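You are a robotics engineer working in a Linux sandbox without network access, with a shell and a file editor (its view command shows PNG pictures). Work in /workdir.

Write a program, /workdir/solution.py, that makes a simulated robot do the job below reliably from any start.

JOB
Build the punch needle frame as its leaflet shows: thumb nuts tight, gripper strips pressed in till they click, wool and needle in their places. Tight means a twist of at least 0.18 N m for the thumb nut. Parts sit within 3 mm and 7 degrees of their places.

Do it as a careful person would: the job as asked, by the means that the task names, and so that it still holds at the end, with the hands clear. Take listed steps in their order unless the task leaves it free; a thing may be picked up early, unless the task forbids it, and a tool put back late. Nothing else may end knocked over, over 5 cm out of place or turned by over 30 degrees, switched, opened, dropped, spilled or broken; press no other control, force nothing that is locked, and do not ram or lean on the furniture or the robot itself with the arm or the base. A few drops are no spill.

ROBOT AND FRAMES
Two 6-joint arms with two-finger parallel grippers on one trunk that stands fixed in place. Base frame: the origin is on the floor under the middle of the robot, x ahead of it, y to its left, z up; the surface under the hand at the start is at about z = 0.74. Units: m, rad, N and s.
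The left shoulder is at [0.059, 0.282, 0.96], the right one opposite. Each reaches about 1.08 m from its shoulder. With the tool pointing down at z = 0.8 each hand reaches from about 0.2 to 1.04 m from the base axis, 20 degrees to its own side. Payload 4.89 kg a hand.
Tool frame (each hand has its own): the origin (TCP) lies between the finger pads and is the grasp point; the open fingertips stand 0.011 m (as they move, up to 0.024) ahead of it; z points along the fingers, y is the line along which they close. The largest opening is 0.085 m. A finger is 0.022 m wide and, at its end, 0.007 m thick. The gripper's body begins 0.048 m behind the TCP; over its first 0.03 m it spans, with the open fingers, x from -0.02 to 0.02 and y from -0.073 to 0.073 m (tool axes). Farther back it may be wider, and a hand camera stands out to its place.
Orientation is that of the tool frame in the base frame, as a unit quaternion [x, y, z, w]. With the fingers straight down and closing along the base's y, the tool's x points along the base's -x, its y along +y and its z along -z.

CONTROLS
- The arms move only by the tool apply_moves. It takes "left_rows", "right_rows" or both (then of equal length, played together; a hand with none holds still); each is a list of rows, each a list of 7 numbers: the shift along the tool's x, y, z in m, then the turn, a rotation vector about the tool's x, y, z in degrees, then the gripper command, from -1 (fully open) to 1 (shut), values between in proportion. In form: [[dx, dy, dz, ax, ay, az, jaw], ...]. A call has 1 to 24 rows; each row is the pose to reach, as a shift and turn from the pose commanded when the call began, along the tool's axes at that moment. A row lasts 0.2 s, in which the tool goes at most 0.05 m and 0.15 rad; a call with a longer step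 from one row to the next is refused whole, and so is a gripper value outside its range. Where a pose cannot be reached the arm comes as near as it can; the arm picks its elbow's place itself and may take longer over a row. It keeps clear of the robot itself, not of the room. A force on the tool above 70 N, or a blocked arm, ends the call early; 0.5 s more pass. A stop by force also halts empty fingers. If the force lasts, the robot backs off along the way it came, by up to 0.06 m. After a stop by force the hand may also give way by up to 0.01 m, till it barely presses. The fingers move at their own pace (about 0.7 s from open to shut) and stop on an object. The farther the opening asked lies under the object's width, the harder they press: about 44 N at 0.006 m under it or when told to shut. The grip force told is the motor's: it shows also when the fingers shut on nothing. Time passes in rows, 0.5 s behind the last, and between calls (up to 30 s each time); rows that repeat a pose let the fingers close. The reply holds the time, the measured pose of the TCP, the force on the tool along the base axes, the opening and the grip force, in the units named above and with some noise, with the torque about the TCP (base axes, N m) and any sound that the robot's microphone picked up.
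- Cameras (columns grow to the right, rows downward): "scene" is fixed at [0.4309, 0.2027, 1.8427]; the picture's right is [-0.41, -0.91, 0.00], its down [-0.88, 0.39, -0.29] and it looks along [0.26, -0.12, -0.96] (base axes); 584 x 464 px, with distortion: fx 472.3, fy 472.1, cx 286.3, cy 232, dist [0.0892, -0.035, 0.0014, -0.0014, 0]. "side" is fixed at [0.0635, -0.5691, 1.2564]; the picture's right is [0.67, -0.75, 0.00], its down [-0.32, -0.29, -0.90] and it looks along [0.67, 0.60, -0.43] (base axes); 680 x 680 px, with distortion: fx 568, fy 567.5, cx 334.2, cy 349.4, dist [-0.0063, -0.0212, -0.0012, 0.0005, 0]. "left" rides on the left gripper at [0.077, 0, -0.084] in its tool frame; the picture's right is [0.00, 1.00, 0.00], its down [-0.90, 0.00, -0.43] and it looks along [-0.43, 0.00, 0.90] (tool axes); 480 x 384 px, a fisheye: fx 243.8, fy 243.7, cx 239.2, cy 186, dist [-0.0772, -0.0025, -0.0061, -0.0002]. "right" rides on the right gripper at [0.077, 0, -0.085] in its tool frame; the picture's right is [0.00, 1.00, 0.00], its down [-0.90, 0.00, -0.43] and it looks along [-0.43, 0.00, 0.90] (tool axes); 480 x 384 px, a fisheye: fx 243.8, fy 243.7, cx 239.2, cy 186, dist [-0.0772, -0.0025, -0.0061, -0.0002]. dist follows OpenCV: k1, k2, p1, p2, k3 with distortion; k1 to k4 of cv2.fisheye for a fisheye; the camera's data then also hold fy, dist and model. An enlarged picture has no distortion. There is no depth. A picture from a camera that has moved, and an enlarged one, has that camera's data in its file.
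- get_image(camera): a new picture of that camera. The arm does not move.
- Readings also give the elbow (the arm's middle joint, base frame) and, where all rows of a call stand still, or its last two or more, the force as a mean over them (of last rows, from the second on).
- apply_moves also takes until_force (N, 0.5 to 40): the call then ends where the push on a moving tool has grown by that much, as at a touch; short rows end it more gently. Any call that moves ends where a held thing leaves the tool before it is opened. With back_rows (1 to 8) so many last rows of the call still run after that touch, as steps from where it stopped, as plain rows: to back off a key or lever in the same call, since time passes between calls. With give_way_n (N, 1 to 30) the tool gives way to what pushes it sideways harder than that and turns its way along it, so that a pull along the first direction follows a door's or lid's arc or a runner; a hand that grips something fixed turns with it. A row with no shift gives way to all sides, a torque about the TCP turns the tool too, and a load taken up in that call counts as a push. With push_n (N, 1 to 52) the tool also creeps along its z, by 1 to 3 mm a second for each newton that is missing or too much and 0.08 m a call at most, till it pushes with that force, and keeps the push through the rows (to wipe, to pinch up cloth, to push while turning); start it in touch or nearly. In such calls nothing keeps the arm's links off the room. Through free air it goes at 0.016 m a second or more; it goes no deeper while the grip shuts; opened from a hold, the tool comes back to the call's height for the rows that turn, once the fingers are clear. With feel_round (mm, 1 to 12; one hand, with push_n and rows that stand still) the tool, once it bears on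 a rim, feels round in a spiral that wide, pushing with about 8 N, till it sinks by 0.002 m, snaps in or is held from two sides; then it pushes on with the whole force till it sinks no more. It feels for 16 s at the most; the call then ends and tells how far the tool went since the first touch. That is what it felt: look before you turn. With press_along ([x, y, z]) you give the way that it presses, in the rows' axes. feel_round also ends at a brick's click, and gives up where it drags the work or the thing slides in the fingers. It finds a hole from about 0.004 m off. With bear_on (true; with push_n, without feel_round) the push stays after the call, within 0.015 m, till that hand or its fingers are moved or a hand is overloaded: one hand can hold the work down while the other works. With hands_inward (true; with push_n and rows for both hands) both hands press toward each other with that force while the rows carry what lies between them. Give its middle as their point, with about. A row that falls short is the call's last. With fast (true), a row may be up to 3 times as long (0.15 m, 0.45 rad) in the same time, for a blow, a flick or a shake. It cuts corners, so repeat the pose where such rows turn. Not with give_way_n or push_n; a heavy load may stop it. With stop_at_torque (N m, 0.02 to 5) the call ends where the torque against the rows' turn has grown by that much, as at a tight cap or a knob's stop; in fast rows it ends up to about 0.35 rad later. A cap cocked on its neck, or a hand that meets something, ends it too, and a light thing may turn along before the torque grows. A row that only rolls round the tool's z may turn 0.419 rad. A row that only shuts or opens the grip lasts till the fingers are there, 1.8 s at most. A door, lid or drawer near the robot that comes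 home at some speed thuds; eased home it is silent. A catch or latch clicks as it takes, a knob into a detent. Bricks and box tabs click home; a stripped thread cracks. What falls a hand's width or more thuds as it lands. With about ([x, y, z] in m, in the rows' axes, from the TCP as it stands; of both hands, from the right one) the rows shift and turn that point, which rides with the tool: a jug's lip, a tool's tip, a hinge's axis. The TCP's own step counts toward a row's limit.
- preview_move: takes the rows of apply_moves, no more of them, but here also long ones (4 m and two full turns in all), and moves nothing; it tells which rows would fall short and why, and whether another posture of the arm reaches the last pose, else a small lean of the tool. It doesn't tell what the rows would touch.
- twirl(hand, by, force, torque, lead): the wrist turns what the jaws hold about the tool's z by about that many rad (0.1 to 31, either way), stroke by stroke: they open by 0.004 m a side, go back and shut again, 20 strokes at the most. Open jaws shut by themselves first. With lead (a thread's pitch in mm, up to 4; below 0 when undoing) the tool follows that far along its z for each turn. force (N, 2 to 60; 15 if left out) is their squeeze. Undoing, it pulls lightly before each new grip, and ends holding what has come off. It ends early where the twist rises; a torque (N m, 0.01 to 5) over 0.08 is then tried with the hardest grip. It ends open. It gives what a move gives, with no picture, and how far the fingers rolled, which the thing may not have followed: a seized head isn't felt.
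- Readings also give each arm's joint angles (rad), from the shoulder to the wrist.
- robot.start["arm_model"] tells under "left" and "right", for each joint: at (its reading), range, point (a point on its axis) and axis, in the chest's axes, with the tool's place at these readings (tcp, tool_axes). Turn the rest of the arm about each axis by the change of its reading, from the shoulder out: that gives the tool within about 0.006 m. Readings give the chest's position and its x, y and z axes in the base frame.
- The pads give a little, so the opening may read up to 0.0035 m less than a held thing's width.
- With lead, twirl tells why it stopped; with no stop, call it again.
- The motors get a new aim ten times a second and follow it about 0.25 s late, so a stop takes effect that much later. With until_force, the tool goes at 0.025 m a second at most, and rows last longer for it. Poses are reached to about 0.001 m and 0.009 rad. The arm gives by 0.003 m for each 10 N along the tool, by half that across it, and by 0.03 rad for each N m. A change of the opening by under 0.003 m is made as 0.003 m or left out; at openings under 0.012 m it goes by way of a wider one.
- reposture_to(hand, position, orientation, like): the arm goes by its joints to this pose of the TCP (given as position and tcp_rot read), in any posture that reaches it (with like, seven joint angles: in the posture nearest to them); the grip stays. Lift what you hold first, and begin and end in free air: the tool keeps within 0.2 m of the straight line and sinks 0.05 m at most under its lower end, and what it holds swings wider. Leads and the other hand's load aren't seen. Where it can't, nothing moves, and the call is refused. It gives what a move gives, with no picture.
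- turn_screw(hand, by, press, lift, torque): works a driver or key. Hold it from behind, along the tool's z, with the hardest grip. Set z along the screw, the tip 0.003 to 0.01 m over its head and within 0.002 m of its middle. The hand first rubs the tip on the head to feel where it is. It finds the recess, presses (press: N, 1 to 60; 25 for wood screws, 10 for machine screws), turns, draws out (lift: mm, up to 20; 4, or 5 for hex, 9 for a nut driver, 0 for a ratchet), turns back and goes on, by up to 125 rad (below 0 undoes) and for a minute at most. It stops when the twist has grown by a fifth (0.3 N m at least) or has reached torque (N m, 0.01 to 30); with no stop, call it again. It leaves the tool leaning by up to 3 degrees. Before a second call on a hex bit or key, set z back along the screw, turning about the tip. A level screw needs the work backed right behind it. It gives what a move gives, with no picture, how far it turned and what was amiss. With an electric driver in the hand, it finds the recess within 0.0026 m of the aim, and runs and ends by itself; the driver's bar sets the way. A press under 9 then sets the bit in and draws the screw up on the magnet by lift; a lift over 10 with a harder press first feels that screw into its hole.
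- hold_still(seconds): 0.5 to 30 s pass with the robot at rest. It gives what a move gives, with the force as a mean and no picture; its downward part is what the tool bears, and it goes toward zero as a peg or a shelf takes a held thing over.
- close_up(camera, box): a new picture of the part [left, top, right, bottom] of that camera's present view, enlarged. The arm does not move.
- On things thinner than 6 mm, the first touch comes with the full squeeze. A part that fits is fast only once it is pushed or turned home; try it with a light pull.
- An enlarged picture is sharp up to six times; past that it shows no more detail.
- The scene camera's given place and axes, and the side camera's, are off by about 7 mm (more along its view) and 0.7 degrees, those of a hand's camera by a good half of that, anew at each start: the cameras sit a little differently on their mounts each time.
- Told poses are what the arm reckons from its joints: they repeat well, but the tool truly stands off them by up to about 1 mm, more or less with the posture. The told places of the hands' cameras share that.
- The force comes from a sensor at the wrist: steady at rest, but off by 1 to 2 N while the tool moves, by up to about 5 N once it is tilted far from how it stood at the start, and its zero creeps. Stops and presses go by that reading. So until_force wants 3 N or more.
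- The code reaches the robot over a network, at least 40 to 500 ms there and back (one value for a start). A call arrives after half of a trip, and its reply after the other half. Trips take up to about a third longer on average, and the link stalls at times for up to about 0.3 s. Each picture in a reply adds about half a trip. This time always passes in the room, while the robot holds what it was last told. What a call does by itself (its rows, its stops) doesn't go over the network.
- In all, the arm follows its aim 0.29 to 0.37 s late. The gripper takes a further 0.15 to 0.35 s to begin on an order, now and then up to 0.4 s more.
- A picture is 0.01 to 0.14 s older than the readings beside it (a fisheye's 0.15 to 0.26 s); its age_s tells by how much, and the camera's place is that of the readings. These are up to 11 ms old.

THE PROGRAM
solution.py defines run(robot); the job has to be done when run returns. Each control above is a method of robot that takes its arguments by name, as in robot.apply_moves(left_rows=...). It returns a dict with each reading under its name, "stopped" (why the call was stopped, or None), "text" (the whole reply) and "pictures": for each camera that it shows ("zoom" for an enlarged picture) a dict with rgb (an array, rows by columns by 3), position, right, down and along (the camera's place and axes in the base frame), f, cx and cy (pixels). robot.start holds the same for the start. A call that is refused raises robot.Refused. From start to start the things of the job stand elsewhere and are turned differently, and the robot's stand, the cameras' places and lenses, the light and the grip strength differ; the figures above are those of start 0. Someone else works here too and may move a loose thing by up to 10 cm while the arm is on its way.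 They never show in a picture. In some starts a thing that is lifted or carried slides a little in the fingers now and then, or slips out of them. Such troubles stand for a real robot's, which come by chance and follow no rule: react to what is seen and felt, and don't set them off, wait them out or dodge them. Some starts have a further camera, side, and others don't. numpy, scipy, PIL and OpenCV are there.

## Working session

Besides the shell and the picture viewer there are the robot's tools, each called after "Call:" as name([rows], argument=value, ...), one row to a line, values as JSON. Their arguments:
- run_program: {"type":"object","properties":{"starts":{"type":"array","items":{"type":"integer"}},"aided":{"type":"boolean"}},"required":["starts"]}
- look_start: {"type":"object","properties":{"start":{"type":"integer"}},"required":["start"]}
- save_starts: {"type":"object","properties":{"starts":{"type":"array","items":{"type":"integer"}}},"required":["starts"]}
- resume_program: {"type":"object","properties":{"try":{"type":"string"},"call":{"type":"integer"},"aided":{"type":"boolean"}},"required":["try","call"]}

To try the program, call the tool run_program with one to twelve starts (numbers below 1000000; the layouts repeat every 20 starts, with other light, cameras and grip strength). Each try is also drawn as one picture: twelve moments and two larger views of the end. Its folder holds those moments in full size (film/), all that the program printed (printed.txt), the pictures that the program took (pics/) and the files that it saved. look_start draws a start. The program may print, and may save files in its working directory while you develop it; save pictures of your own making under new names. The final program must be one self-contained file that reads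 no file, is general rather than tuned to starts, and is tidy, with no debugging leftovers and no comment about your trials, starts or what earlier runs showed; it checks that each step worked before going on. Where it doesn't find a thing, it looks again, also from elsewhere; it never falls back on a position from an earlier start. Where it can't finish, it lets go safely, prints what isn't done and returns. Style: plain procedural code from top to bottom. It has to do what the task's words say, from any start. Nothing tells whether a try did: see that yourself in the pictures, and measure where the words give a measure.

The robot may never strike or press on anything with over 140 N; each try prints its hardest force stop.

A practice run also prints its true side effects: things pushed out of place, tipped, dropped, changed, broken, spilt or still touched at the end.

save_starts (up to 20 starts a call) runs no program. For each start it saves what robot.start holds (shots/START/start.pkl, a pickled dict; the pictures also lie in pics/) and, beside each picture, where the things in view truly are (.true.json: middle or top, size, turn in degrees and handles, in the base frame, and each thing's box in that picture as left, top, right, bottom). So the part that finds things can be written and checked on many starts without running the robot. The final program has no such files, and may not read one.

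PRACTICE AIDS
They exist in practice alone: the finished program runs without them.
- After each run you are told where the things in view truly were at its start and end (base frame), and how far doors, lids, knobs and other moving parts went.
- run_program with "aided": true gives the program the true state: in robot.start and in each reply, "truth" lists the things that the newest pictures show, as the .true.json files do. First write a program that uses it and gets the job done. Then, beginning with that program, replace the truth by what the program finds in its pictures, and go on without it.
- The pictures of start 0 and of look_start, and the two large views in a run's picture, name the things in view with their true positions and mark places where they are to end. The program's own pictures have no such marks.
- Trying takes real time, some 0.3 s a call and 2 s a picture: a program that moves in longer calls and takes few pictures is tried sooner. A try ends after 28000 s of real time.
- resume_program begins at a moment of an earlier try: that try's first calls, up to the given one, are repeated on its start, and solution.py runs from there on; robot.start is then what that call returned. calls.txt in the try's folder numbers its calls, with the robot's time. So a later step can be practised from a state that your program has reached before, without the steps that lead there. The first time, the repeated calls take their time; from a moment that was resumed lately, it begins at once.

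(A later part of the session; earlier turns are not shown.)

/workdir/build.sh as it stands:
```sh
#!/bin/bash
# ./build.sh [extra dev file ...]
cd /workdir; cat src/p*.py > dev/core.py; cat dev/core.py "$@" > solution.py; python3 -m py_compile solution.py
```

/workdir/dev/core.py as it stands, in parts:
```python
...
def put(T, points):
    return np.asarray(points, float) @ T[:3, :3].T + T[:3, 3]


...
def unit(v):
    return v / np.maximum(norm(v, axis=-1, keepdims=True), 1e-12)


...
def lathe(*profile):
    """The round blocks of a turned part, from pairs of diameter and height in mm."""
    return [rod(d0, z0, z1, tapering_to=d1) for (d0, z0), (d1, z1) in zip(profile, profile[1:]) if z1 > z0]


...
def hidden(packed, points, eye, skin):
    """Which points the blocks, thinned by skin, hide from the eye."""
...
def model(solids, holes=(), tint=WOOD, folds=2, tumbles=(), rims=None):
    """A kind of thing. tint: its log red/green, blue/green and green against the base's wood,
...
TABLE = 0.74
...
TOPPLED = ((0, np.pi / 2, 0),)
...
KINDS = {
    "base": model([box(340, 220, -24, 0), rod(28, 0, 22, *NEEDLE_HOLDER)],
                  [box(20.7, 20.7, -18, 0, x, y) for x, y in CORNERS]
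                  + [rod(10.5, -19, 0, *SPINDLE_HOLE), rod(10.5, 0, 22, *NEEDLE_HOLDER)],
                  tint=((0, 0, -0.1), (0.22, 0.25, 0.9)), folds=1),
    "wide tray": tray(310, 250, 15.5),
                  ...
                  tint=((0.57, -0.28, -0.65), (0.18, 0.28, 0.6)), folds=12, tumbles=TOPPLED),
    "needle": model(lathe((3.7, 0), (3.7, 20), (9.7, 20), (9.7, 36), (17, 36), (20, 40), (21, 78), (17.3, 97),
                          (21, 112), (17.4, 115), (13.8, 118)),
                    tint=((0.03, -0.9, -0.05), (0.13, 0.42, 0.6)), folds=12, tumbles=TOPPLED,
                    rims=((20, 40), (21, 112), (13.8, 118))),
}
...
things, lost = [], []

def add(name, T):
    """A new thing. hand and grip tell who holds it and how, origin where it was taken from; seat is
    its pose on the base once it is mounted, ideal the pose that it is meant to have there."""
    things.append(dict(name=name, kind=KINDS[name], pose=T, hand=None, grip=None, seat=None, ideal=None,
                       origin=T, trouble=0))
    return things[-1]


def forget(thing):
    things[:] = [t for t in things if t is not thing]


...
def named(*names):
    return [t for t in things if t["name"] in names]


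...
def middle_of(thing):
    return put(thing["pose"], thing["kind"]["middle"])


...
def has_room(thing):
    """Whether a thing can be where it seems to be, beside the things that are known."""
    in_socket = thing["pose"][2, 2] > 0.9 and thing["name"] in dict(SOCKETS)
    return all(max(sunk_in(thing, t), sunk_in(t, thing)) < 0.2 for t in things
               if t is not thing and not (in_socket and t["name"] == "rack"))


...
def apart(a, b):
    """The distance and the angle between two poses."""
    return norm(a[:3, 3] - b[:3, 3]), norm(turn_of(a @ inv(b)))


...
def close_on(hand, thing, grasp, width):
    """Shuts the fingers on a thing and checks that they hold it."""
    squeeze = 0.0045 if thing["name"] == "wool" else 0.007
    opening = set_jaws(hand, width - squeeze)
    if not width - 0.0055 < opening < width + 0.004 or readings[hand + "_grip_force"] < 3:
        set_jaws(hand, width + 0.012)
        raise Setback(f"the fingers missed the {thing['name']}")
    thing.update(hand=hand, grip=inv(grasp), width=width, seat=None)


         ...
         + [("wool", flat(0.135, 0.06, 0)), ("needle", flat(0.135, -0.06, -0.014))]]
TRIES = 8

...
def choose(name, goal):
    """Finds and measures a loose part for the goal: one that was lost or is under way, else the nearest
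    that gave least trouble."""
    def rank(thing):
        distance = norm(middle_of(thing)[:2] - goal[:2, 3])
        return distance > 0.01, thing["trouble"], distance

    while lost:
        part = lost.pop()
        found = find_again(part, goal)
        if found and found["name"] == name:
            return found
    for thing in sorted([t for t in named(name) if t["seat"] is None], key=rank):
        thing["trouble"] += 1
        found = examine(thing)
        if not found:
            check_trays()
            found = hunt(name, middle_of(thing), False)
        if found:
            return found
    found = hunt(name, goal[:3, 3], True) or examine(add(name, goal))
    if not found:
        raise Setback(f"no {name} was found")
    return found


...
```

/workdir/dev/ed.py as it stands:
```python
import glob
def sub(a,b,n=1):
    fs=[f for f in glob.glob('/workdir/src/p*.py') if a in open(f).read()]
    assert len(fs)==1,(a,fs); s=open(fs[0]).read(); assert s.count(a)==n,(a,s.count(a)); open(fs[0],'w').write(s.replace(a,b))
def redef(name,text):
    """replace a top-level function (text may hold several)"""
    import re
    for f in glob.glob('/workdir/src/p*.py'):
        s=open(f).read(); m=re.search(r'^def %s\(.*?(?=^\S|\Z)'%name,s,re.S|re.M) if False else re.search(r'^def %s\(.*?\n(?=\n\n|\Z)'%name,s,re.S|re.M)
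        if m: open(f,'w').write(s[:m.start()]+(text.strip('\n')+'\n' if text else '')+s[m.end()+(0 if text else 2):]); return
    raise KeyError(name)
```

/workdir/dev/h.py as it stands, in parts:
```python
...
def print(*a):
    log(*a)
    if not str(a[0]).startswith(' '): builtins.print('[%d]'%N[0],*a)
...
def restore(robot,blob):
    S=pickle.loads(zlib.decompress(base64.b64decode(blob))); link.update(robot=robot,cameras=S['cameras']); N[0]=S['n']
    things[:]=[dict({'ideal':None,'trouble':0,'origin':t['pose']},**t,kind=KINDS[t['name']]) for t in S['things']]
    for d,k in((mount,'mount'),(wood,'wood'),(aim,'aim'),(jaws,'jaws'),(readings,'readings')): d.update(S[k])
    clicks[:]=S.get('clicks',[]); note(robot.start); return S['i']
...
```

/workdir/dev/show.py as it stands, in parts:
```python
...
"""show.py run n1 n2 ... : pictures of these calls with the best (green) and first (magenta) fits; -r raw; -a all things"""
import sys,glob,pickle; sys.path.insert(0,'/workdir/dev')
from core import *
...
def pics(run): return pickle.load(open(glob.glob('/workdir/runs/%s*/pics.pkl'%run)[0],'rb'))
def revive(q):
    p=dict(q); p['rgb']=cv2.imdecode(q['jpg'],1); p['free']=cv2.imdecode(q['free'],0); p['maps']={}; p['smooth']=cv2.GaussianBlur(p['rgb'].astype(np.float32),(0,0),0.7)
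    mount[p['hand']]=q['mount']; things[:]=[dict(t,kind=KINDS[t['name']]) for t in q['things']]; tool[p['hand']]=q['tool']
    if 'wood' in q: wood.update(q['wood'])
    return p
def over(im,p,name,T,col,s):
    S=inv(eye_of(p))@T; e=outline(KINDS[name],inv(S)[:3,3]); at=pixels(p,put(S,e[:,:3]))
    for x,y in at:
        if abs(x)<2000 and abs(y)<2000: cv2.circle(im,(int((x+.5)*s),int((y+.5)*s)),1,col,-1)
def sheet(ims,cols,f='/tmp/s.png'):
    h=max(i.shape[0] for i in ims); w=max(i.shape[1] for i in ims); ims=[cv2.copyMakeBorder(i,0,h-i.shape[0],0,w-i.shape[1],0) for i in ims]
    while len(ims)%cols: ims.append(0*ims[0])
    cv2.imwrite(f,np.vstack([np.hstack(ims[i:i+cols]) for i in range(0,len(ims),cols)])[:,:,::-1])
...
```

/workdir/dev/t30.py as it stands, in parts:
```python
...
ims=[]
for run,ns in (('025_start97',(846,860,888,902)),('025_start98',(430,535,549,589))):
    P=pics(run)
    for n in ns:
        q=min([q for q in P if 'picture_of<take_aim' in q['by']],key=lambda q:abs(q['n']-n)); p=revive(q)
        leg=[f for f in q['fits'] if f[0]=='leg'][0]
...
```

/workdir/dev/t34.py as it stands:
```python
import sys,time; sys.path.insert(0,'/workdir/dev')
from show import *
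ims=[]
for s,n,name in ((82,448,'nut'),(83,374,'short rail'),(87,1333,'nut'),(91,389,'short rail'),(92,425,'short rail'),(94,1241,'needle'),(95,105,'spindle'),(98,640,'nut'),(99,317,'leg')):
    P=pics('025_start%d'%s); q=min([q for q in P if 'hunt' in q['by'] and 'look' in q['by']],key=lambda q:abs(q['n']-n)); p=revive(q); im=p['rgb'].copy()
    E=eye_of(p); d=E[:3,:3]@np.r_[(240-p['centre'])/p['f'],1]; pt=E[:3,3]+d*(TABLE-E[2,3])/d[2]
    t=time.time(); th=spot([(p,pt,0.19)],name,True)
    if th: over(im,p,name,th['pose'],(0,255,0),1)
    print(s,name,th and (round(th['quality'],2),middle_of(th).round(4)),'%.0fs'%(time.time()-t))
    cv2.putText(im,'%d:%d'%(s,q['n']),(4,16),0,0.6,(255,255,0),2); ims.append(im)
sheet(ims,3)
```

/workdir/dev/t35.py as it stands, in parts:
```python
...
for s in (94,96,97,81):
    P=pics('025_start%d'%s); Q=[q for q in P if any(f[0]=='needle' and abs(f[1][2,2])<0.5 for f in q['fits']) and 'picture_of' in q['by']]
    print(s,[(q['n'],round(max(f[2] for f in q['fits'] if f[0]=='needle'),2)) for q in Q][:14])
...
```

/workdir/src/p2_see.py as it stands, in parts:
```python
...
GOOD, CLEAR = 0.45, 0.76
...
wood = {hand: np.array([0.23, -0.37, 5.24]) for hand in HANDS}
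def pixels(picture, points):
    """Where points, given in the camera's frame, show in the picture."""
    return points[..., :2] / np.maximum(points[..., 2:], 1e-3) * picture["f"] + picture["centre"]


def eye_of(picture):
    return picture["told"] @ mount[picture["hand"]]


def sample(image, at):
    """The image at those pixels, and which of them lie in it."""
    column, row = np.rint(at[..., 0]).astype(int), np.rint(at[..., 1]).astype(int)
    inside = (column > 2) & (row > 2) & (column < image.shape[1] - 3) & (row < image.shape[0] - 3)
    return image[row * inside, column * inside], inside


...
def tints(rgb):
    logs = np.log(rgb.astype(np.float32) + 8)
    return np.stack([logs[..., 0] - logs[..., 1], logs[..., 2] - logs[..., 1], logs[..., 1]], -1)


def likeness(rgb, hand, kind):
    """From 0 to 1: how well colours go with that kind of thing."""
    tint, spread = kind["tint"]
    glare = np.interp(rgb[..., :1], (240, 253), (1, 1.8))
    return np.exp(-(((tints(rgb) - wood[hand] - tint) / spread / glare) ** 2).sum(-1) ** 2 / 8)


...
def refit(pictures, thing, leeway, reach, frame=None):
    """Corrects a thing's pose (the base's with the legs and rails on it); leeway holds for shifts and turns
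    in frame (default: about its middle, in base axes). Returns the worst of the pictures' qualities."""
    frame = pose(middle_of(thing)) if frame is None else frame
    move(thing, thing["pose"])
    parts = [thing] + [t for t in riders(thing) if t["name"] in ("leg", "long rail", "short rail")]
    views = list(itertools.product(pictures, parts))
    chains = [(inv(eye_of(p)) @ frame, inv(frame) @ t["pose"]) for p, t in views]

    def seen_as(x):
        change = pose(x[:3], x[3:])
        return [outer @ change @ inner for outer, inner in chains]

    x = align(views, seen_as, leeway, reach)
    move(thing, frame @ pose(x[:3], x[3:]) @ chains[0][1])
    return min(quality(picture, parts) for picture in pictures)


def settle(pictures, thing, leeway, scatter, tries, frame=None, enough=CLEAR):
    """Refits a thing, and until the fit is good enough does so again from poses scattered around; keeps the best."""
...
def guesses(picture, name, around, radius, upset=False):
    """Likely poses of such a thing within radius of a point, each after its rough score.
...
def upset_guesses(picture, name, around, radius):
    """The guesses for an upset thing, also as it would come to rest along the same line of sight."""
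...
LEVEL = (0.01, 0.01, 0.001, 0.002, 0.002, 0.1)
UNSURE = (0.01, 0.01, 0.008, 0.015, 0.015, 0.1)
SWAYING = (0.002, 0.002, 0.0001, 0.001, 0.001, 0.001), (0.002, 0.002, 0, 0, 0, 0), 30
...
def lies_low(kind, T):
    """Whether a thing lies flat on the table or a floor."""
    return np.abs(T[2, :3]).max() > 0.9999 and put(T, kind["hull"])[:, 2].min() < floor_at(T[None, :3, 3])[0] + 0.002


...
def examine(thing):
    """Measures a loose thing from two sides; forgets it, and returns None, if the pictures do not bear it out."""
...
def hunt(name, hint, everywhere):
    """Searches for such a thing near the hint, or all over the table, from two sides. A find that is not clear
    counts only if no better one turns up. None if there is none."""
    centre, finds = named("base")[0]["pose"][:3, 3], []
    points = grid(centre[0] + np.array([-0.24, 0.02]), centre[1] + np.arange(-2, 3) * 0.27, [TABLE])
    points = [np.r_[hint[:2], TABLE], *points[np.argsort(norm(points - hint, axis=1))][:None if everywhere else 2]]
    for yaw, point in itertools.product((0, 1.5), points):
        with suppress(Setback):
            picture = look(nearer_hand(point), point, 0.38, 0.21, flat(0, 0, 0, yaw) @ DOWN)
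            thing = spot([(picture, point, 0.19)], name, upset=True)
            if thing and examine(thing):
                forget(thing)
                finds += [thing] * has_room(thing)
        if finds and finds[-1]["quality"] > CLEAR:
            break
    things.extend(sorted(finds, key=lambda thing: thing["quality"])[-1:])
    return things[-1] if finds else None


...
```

View /tmp/s.png

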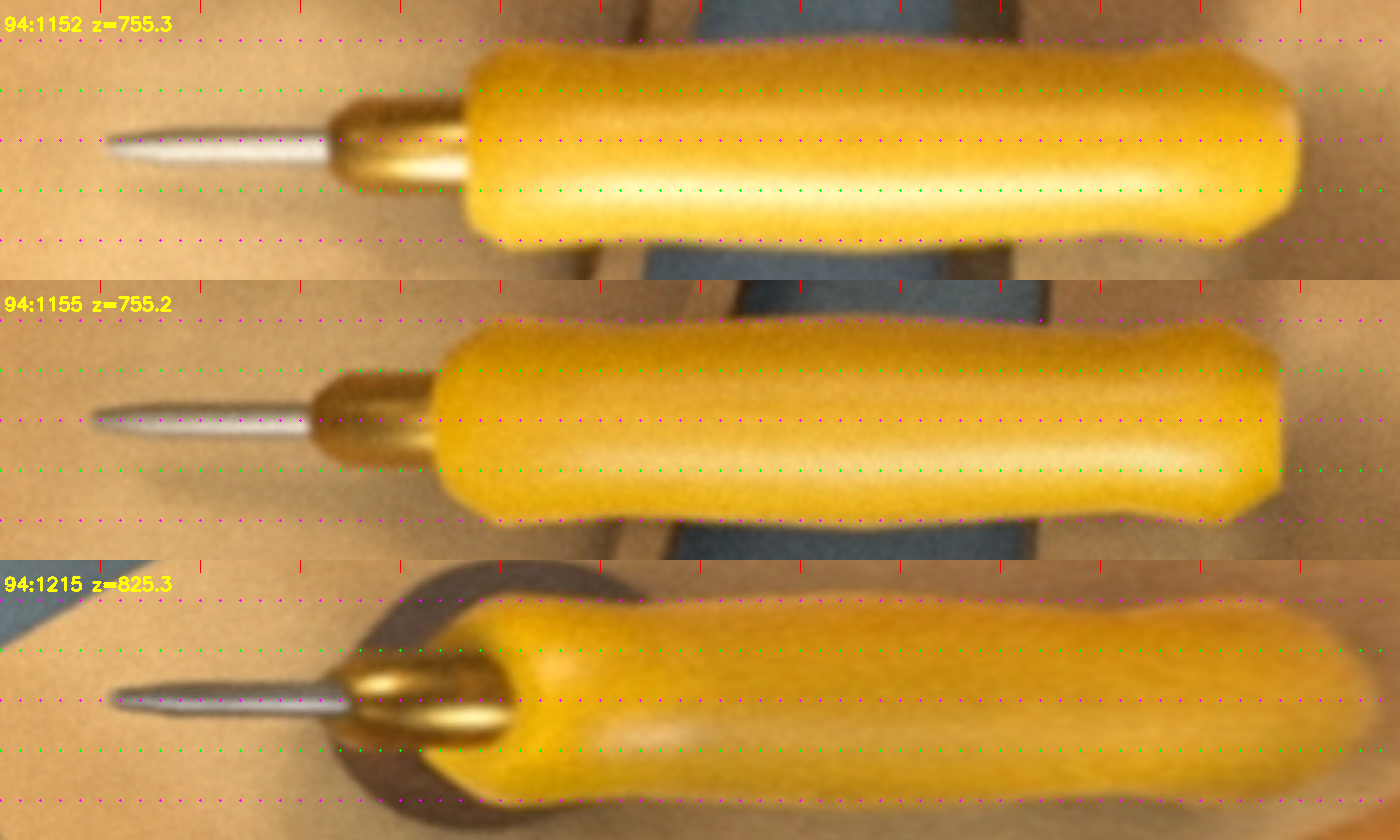

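```bash
cd /workdir && cat > dev/t36.py <<'E'
import sys,time; sys.path.insert(0,'/workdir/dev')
from show import *
prof=((1.5,0),(3.3,6),(3.3,22),(5,22),(9.3,26),(9.3,35.5),(13.7,35.5),(20.2,41),(18.7,53),(21,75),(17.9,102),(20.3,112.5),(13.6,118.7))
old=KINDS['needle']
mk=lambda rims:model(lathe(*prof),tint=old['tint'],folds=12,tumbles=TOPPLED,rims=rims)
KS=[old,mk(((20.2,41),(20.3,112.5),(13.6,118.7))),mk(((20.3,112.5),(13.6,118.7))),mk(((13.6,118.7),)),mk(((13.6,118.7),(13.7,35.5)))]
for run in ('025_start94','025_start96','025_start97','025_start81','021_start64'):
    P=pics(run); Q=[q for q in P if any(f[0]=='needle' for f in q['fits'])]
    for q in (Q[::2][:16] if '94' in run else Q[::2][:4]):
        out=[]
        for K in KS:
            KINDS['needle']=K; p=revive(q); T=max([f for f in q['fits'] if f[0]=='needle'],key=lambda f:f[2])[1]
            n=named('needle'); 
            if not n: n=[add('needle',T)]
            th=n[0]; th['pose']=T
            out.append(settle([p],th,(0.002,0.002,0.001,0.01,0.01,0.01),(0.002,0.002,0.001,0.01,0.01,0.01),6,enough=0.95))
        e=unit(put(inv(T),eye_of(p)[:3,3])-[0,0,.08])
        print(run[4:],q['n'],q['by'][:22].ljust(22),'angle %3d'%np.degrees(np.arccos(e[2])),np.round(out,2))
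E
python3 dev/t36.py
```

```text
start94 1121 picture_of<two_views   angle  28 [0.85 0.82 0.77 0.92 0.92]
start94 1126 picture_of<take_hold   angle  13 [0.88 0.8  0.75 0.78 0.78]
start94 1150 picture_of<two_views   angle 108 [0.6  0.62 0.77 0.95 0.77]
start94 1155 picture_of<take_hold   angle  78 [0.71 0.71 0.77 0.99 0.99]
start94 1164 check_grip<take_aim    angle  82 [0.79 0.83 0.74 0.74 0.74]
start94 1173 check_grip<lower       angle  83 [0.63 0.7  0.77 0.77 0.77]
start94 1179 check_grip<lower       angle  74 [0.62 0.61 0.42 0.42 0.42]
start94 1185 picture_of<two_views   angle  13 [0.39 0.31 0.26 0.32 0.32]
start94 1201 picture_of<two_views   angle  11 [0.28 0.35 0.29 0.36 0.36]
start94 1215 picture_of<two_views   angle 137 [0.81 0.84 0.95 0.96 0.91]
start94 1225 check_grip<carry       angle 154 [0.59 0.58 0.51 0.69 0.78]
start94 1245 picture_of<two_views   angle 107 [0.4  0.46 0.54 0.73 0.67]
start94 1251 picture_of<two_views   angle 109 [0.4  0.5  0.61 0.75 0.75]
start94 1259 picture_of<two_views   angle 107 [0.42 0.46 0.59 0.7  0.69]
start94 1265 picture_of<two_views   angle 109 [0.41 0.45 0.56 0.74 0.72]
start94 1271 picture_of<two_views   angle 112 [0.42 0.49 0.51 0.66 0.67]
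start96 942 picture_of<two_views   angle  27 [0.76 0.75 0.72 0.88 0.88]
start96 947 picture_of<take_hold   angle  12 [0.92 0.91 0.88 0.9  0.9 ]
start96 969 picture_of<two_views   angle  13 [0.93 0.87 0.84 0.82 0.82]
start96 980 check_grip<carry       angle  35 [0.84 0.86 0.8  0.95 0.95]
start97 1558 picture_of<two_views   angle  27 [0.85 0.84 0.79 0.95 0.95]
start97 1564 picture_of<take_hold   angle  26 [0.85 0.85 0.81 0.95 0.95]
start97 1585 picture_of<two_views   angle  13 [0.92 0.89 0.87 0.94 0.94]
start97 1596 check_grip<carry       angle  36 [0.85 0.85 0.79 0.96 0.96]
start81 813 picture_of<two_views   angle  28 [0.85 0.81 0.76 0.94 0.94]
start81 818 picture_of<take_hold   angle  12 [0.92 0.85 0.85 0.88 0.88]
start81 827 check_grip<take_aim    angle  35 [0.85 0.83 0.77 0.92 0.92]
start81 837 picture_of<two_views   angle  28 [0.83 0.84 0.8  0.95 0.95]
start64 851 picture_of<two_views   angle  27 [0.84 0.85 0.82 0.98 0.98]
start64 856 picture_of<take_hold   angle  13 [0.93 0.9  0.83 0.81 0.81]
start64 865 check_grip<take_aim    angle  33 [0.79 0.84 0.77 0.95 0.95]
start64 876 picture_of<two_views   angle  12 [0.93 0.9  0.87 0.78 0.78]
```

```bash
cd /workdir && cat > dev/e72.py <<'E'
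from ed import *
sub('''    "needle": model(lathe((3.7, 0), (3.7, 20), (9.7, 20), (9.7, 36), (17, 36), (20, 40), (21, 78), (17.3, 97),
                          (21, 112), (17.4, 115), (13.8, 118)),
                    tint=((0.03, -0.9, -0.05), (0.13, 0.42, 0.6)), folds=12, tumbles=TOPPLED,
                    rims=((20, 40), (21, 112), (13.8, 118))),''','''    "needle": model(lathe((1.5, 0), (3.3, 6), (3.3, 22), (5, 22), (9.3, 26), (9.3, 35.5), (13.7, 35.5), (20.2, 41),
                          (18.7, 53), (21, 75), (17.9, 102), (20.3, 112.5), (13.6, 118.7)),
                    tint=((0.03, -0.9, -0.05), (0.13, 0.42, 0.6)), folds=12, tumbles=TOPPLED, rims=[(13.6, 118.7)]),''')
E
cd dev && python3 e72.py && cd .. && ./build.sh && cat > dev/t37.py <<'E'
import sys,time; sys.path.insert(0,'/workdir/dev')
from show import *
s,n,name=83,374,'short rail'
P=pics('025_start%d'%s); q=min([q for q in P if 'hunt' in q['by'] and 'look' in q['by']],key=lambda q:abs(q['n']-n)); p=revive(q); im=p['rgb'].copy()
E=eye_of(p); d=E[:3,:3]@np.r_[(240-p['centre'])/p['f'],1]; pt=E[:3,3]+d*(TABLE-E[2,3])/d[2]
for sc,T in guesses(p,name,pt,0.19,True): print('%.2f'%sc,put(T,[0,0,.01]).round(3),T[2,:3].round(2),np.arctan2(T[1,0],T[0,0]).round(2))
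for sc,T in upset_guesses(p,name,pt,0.19):
    t=dict(name=name,kind=KINDS[name],pose=T); r=refit([p],t,LEVEL if lies_low(t['kind'],T) else UNSURE,0.0033); print('  %.2f %.2f'%(sc,r),put(T,[0,0,.01]).round(3),middle_of(t).round(3),T[2,:3].round(2),has_room(t))
E
python3 dev/t37.py
```

```text
0.76 [0.674 0.232 0.868] [0. 0. 1.] 0.0
0.69 [0.726 0.24  0.779] [0. 1. 0.] 0.0
0.68 [0.71  0.24  0.779] [0. 1. 0.] 0.0
0.67 [0.662 0.24  0.779] [0. 1. 0.] 0.0
0.66 [0.694 0.24  0.779] [0. 1. 0.] 0.0
0.64 [0.718 0.248 0.774] [0. 0. 1.] 0.0
0.64 [0.678 0.24  0.779] [0. 1. 0.] 0.0
0.63 [0.65  0.232 0.868] [ 0.  0. -1.] 3.14
0.63 [0.654 0.232 0.868] [0. 0. 1.] 0.0
0.62 [0.646 0.24  0.779] [0. 1. 0.] 0.0
  0.76 0.36 [0.674 0.232 0.868] [0.675 0.232 0.865] [0. 0. 1.] True
  0.76 0.39 [0.676 0.233 0.864] [0.675 0.232 0.866] [0.06 0.   1.  ] True
  0.76 0.40 [0.676 0.233 0.864] [0.675 0.232 0.866] [0.06 0.   1.  ] True
  0.69 0.33 [0.726 0.24  0.779] [0.734 0.239 0.779] [0. 1. 0.] True
  0.69 0.26 [0.718 0.236 0.79 ] [0.721 0.238 0.791] [0.11 0.99 0.  ] True
  0.69 0.38 [0.718 0.236 0.798] [0.719 0.237 0.799] [0.19 0.98 0.  ] True
  0.68 0.27 [0.71  0.24  0.779] [0.716 0.24  0.779] [0. 1. 0.] True
  0.68 0.32 [0.709 0.239 0.781] [0.714 0.239 0.782] [0.02 1.   0.  ] True
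  0.68 0.35 [0.709 0.239 0.783] [0.713 0.239 0.784] [0.04 1.   0.  ] True
  0.67 0.29 [0.662 0.24  0.779] [0.66  0.238 0.779] [0. 1. 0.] True
  0.66 0.45 [0.694 0.24  0.779] [0.7   0.239 0.779] [0. 1. 0.] True
  0.64 0.23 [0.718 0.248 0.774] [0.722 0.248 0.774] [0. 0. 1.] True
  0.64 0.28 [0.716 0.247 0.777] [0.717 0.247 0.78 ] [0.05 0.   1.  ] True
  0.64 0.27 [0.716 0.247 0.78 ] [0.717 0.247 0.782] [0.08 0.   1.  ] True
  0.64 0.23 [0.678 0.24  0.779] [0.671 0.239 0.779] [0. 1. 0.] True
  0.63 0.40 [0.65  0.232 0.868] [0.651 0.232 0.865] [ 0.  0. -1.] True
  0.63 0.45 [0.654 0.232 0.868] [0.656 0.232 0.865] [0. 0. 1.] True
  0.63 0.45 [0.656 0.233 0.864] [0.656 0.233 0.864] [-0.06  0.    1.  ] True
  0.63 0.45 [0.656 0.233 0.864] [0.656 0.233 0.864] [-0.06  0.    1.  ] True
  0.62 0.40 [0.646 0.24  0.779] [0.647 0.238 0.779] [0. 1. 0.] True
```

```bash
cd /workdir && cat > dev/e73.py <<'E'
from ed import *
redef('spot','''
def spot(views, name, upset=False, leeway=LEVEL):
    """Adds and returns the clearest such thing, not known yet, in the views (picture, point, radius); or None."""
    kind, trials, finds = KINDS[name], [], []
    reach, scatter = np.clip(kind["size"] / 60, 0.002, 0.005), max(0.003, kind["size"] / 30)
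    for picture, around, radius in views:
        for rough, T in (upset_guesses if upset else guesses)(picture, name, around, radius):
            trial, raised = dict(name=name, kind=kind, pose=T), upset and not lies_low(kind, T)
            score = refit([picture], trial, UNSURE if raised else leeway, reach)
            if score > (0.3 if raised else GOOD) and has_room(trial):
                trials.append((score + 2 * rough, rough, picture, trial, raised))
    for _, rough, picture, trial, raised in sorted(trials, key=lambda entry: -entry[0])[:5 if upset else 1]:
        spread = (scatter, scatter, 0.005 * raised, 0, 0, 0.01)
        score = settle([picture], trial, UNSURE if raised else leeway, spread, 30, enough=0.9)
        if score > GOOD and has_room(trial):
            finds.append((score + rough - 0.03 * raised, trial["pose"]))
    return add(name, max(finds, key=lambda pair: pair[0])[1]) if finds else None
''')
E
cd dev && python3 e73.py && cd .. && ./build.sh && sed -i "s/round(th\['quality'\],2)/round(quality(p,[th]),2)/" dev/t34.py && python3 dev/t34.py; cat dev/sv.py
```

```text
82 nut (np.float64(0.66), array([0.7809, 0.3523, 0.867 ])) 3s
83 short rail (np.float64(0.88), array([0.6631, 0.2329, 0.8629])) 6s
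87 nut (np.float64(0.97), array([0.4625, 0.0078, 0.7909])) 3s
91 short rail (np.float64(0.84), array([0.6814, 0.3284, 0.8696])) 6s
92 short rail (np.float64(0.87), array([0.7804, 0.2269, 0.8642])) 5s
94 needle (np.float64(0.83), array([ 0.8211, -0.028 ,  0.7504])) 3s
95 spindle (np.float64(0.81), array([ 0.5514, -0.1008,  0.7619])) 4s
98 nut (np.float64(0.84), array([0.6534, 0.0429, 0.863 ])) 4s
99 leg (np.float64(0.91), array([ 0.6459, -0.0775,  0.7651])) 5s
import sys,time; sys.path.insert(0,'/workdir/dev')
from show import *
from util import truth
np.set_printoptions(precision=1,suppress=True,linewidth=200)
for d in sorted(sum([glob.glob('/workdir/runs/%s*'%a) for a in sys.argv[1:]],[])):
    if not glob.glob(d+'/ck00.pkl'): continue
    r=d.split('/')[-1]; P=[revive(q) for q in pics(r) if q['by'].endswith(('find_trays','survey'))][:3]
    ck(r,0); things[:]=named('base'); things[0]['seat']=None; it=iter(P); core.look=lambda *a,**k:next(it); t0=time.time()
    survey(things[0]); TR=truth(int(r.split('start')[1]))
    bad=[(n,round(1e3*min([norm(t['pose'][:2,3]-T[:2,3]) for t in named(n)]+[1]))) for n,T in TR if n in KINDS]
    print(r,'%.0fs'%(time.time()-t0),{n:len(named(n)) for n in KINDS if len(named(n))!={'wide tray':2,'leg':4,'nut':4,'long rail':2,'short rail':2,'long strip':2,'short strip':2}.get(n,1)},[b for b in bad if b[1]>4],[(t['name'],round(float(t['score']),2)) for t in things if t.get('score',1)<.72],flush=True)
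```

```bash
cd /workdir && for r in runs/02[15]_*; do awk '/ plan /{k=$3; if($3=="long"||$3=="short")k=$3"_"$4} /closed w/{print k, $4}' $r/log.txt; done | sort -k1,1 -k2,2n | awk '{a[$1]=a[$1]" "$2} END{for(k in a){n=split(a[k],v," "); print k,n,v[1],v[2],v[3],v[4],"..",v[n-2],v[n-1],v[n]}}'; cat > dev/t38.py <<'E'
import sys,time; sys.path.insert(0,'/workdir/dev')
from show import *
np.set_printoptions(precision=2,suppress=True)
for s in (95,87,97,96,81,99,92,98):
    P=pics('025_start%d'%s); Q=[q for q in P if any(f[0]=='spindle' and f[2]>0.45 and abs(f[1][2,2])<0.5 for f in q['fits']) and 'two_views' in q['by']]
    for q in Q[:6]:
        p=revive(q); _,T,sc=max([f for f in q['fits'] if f[0]=='spindle'],key=lambda f:f[2]); K=KINDS['spindle']; S=inv(eye_of(p))@T
        skin=K['skin'][~hidden(K['own'],K['skin'],inv(S)[:3,3],0.0003)]; c=sample(p['smooth'],pixels(p,put(S,skin)))[0]
        t=tints(c)-wood[p['hand']]; print(s,q['n'],'%.2f'%sc,T[:3,3].round(3),'alike %.2f'%likeness(c,p['hand'],K).mean(),np.median(t,0),t.std(0))
E
python3 dev/t38.py
```

```text
spindle 32 9.5 9.6 9.6 9.9 .. 10.1 10.1 10.1
nut 85 26.9 26.9 27.0 27.1 .. 28.2 39.2 39.3
leg 131 25.8 25.8 25.8 25.8 .. 26.1 26.1 26.4
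wool 27 52.0 52.0 52.0 52.0 .. 54.1 54.1 54.1
short_rail 55 20.1 20.1 29.9 29.9 .. 30.1 30.3 30.7
needle 17 18.8 18.8 19.2 19.3 .. 20.5 20.5 20.5
long_strip 43 11.8 11.8 11.8 11.9 .. 16.1 24.0 24.0
short_strip 45 11.8 11.8 11.8 11.9 .. 16.1 16.1 16.1
long_rail 60 29.9 29.9 29.9 29.9 .. 30.1 30.1 30.1
95 162 0.60 [ 0.4  -0.05  0.74] alike 0.25 [ 0.64 -0.42 -0.61] [0.28 0.27 0.16]
95 164 0.60 [ 0.4  -0.05  0.74] alike 0.76 [ 0.06  0.01 -0.51] [0.07 0.04 0.27]
95 352 0.62 [ 0.4  -0.06  0.74] alike 0.29 [-0.04  0.05 -0.13] [0.04 0.07 0.19]
95 354 0.62 [ 0.4  -0.06  0.74] alike 0.64 [ 0.03  0.03 -0.37] [0.06 0.06 0.38]
95 369 0.88 [ 0.4  -0.05  0.75] alike 0.28 [ 0.64 -0.41 -0.59] [0.29 0.27 0.21]
95 371 0.88 [ 0.4  -0.05  0.75] alike 0.80 [ 0.07 -0.   -0.61] [0.1  0.04 0.24]
87 62 0.52 [ 0.65 -0.01  0.78] alike 0.48 [-0.01  0.21 -0.78] [0.15 0.17 0.23]
87 64 0.52 [ 0.65 -0.01  0.78] alike 0.52 [ 0.01  0.19 -0.8 ] [0.15 0.14 0.22]
87 66 0.95 [ 0.65 -0.01  0.77] alike 0.67 [ 0.04  0.16 -0.84] [0.06 0.11 0.19]
87 68 0.95 [ 0.65 -0.01  0.77] alike 0.73 [ 0.04  0.14 -0.94] [0.06 0.1  0.2 ]
97 63 0.75 [ 0.68 -0.09  0.75] alike 0.66 [ 0.05  0.17 -1.05] [0.06 0.11 0.27]
97 65 0.75 [ 0.68 -0.09  0.75] alike 0.66 [ 0.05  0.19 -1.03] [0.07 0.11 0.23]
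```

```bash
cd /workdir && cat > dev/e74.py <<'E'
from ed import *
redef('add','''
def add(name, T):
    """A new thing. hand and grip tell who holds it and how, origin where it was taken from; seat is
    its pose on the base once it is mounted, ideal the pose that it is meant to have there.
    A stray was found by a search, and may be a mistake as long as it has not been held."""
    things.append(dict(name=name, kind=KINDS[name], pose=T, hand=None, grip=None, seat=None, ideal=None,
                       origin=T, trouble=0, stray=False))
    return things[-1]
''')
sub('''finds += [thing] * has_room(thing)''','''finds += [dict(thing, stray=True)] * has_room(thing)''')
sub('''width=width, seat=None)''','''width=width, seat=None, stray=False)''')
sub('''if not width - 0.0055 < opening < width + 0.004 or''','''if abs(opening - width) > 0.0038 or''')
sub('''        if found and found["name"] == name:
            return found
    for thing in sorted([t for t in named(name) if t["seat"] is None], key=rank):
        thing["trouble"] += 1
        found = examine(thing)
''','''        if found and part["stray"] and norm(middle_of(found) - middle_of(part)) < 0.01:
            found["trouble"] = part["trouble"]
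        elif found and found["name"] == name:
            return found
    for thing in sorted([t for t in named(name) if t["seat"] is None], key=rank):
        thing["trouble"] += 1
        in_doubt = thing["stray"] and thing["trouble"] == 2
        found = in_doubt and hunt(name, middle_of(thing), True) or examine(thing)
''')
sub('TRIES = 8','TRIES = 10')
E
cd dev && python3 e74.py && cd .. && ./build.sh && sed -i "s/dict({'ideal':None,/dict({'stray':False,'ideal':None,/" dev/h.py && cat > dev/t39.py <<'E'
import sys; sys.path.insert(0,'/workdir/dev')
from show import *
ims=[]
for run in ('025_start97','025_start98','025_start81','025_start82','025_start94','025_start96','025_start87','021_start69'):
    P=pics(run); Q=[q for q in P if 'picture_of<take_aim' in q['by'] and any(f[0]=='leg' for f in q['fits'])]
    for q in Q[::max(1,len(Q)//4)][:4]:
        p=revive(q); T=[f for f in q['fits'] if f[0]=='leg'][0][1]; host=min(named('leg'),key=lambda t:apart(t['pose'],T)[0]); forget(host)
        seen=dict(host,kind=KINDS['stud']); sc=settle([p],seen,*SWAYING,enough=0.9)
        S=inv(eye_of(p))@seen['pose']; c=pixels(p,put(S,[0,0,0.12])).astype(int); k=2
        im=cv2.resize(p['rgb'],None,fx=k,fy=k,interpolation=cv2.INTER_CUBIC); over(im,p,'stud',seen['pose'],(0,255,0),k)
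        im=cv2.copyMakeBorder(im,200,200,200,200,0)[c[1]*k+110:c[1]*k+290,c[0]*k+110:c[0]*k+290].copy()
        cv2.putText(im,'%.2f %s'%(sc,((seen['pose']-host['pose'])[:2,3]*1e3).round(1)),(2,14),0,0.45,(0,0,255),1); ims.append(im)
sheet(ims,8)
E
python3 dev/t39.py
```

```text
(no output)
```

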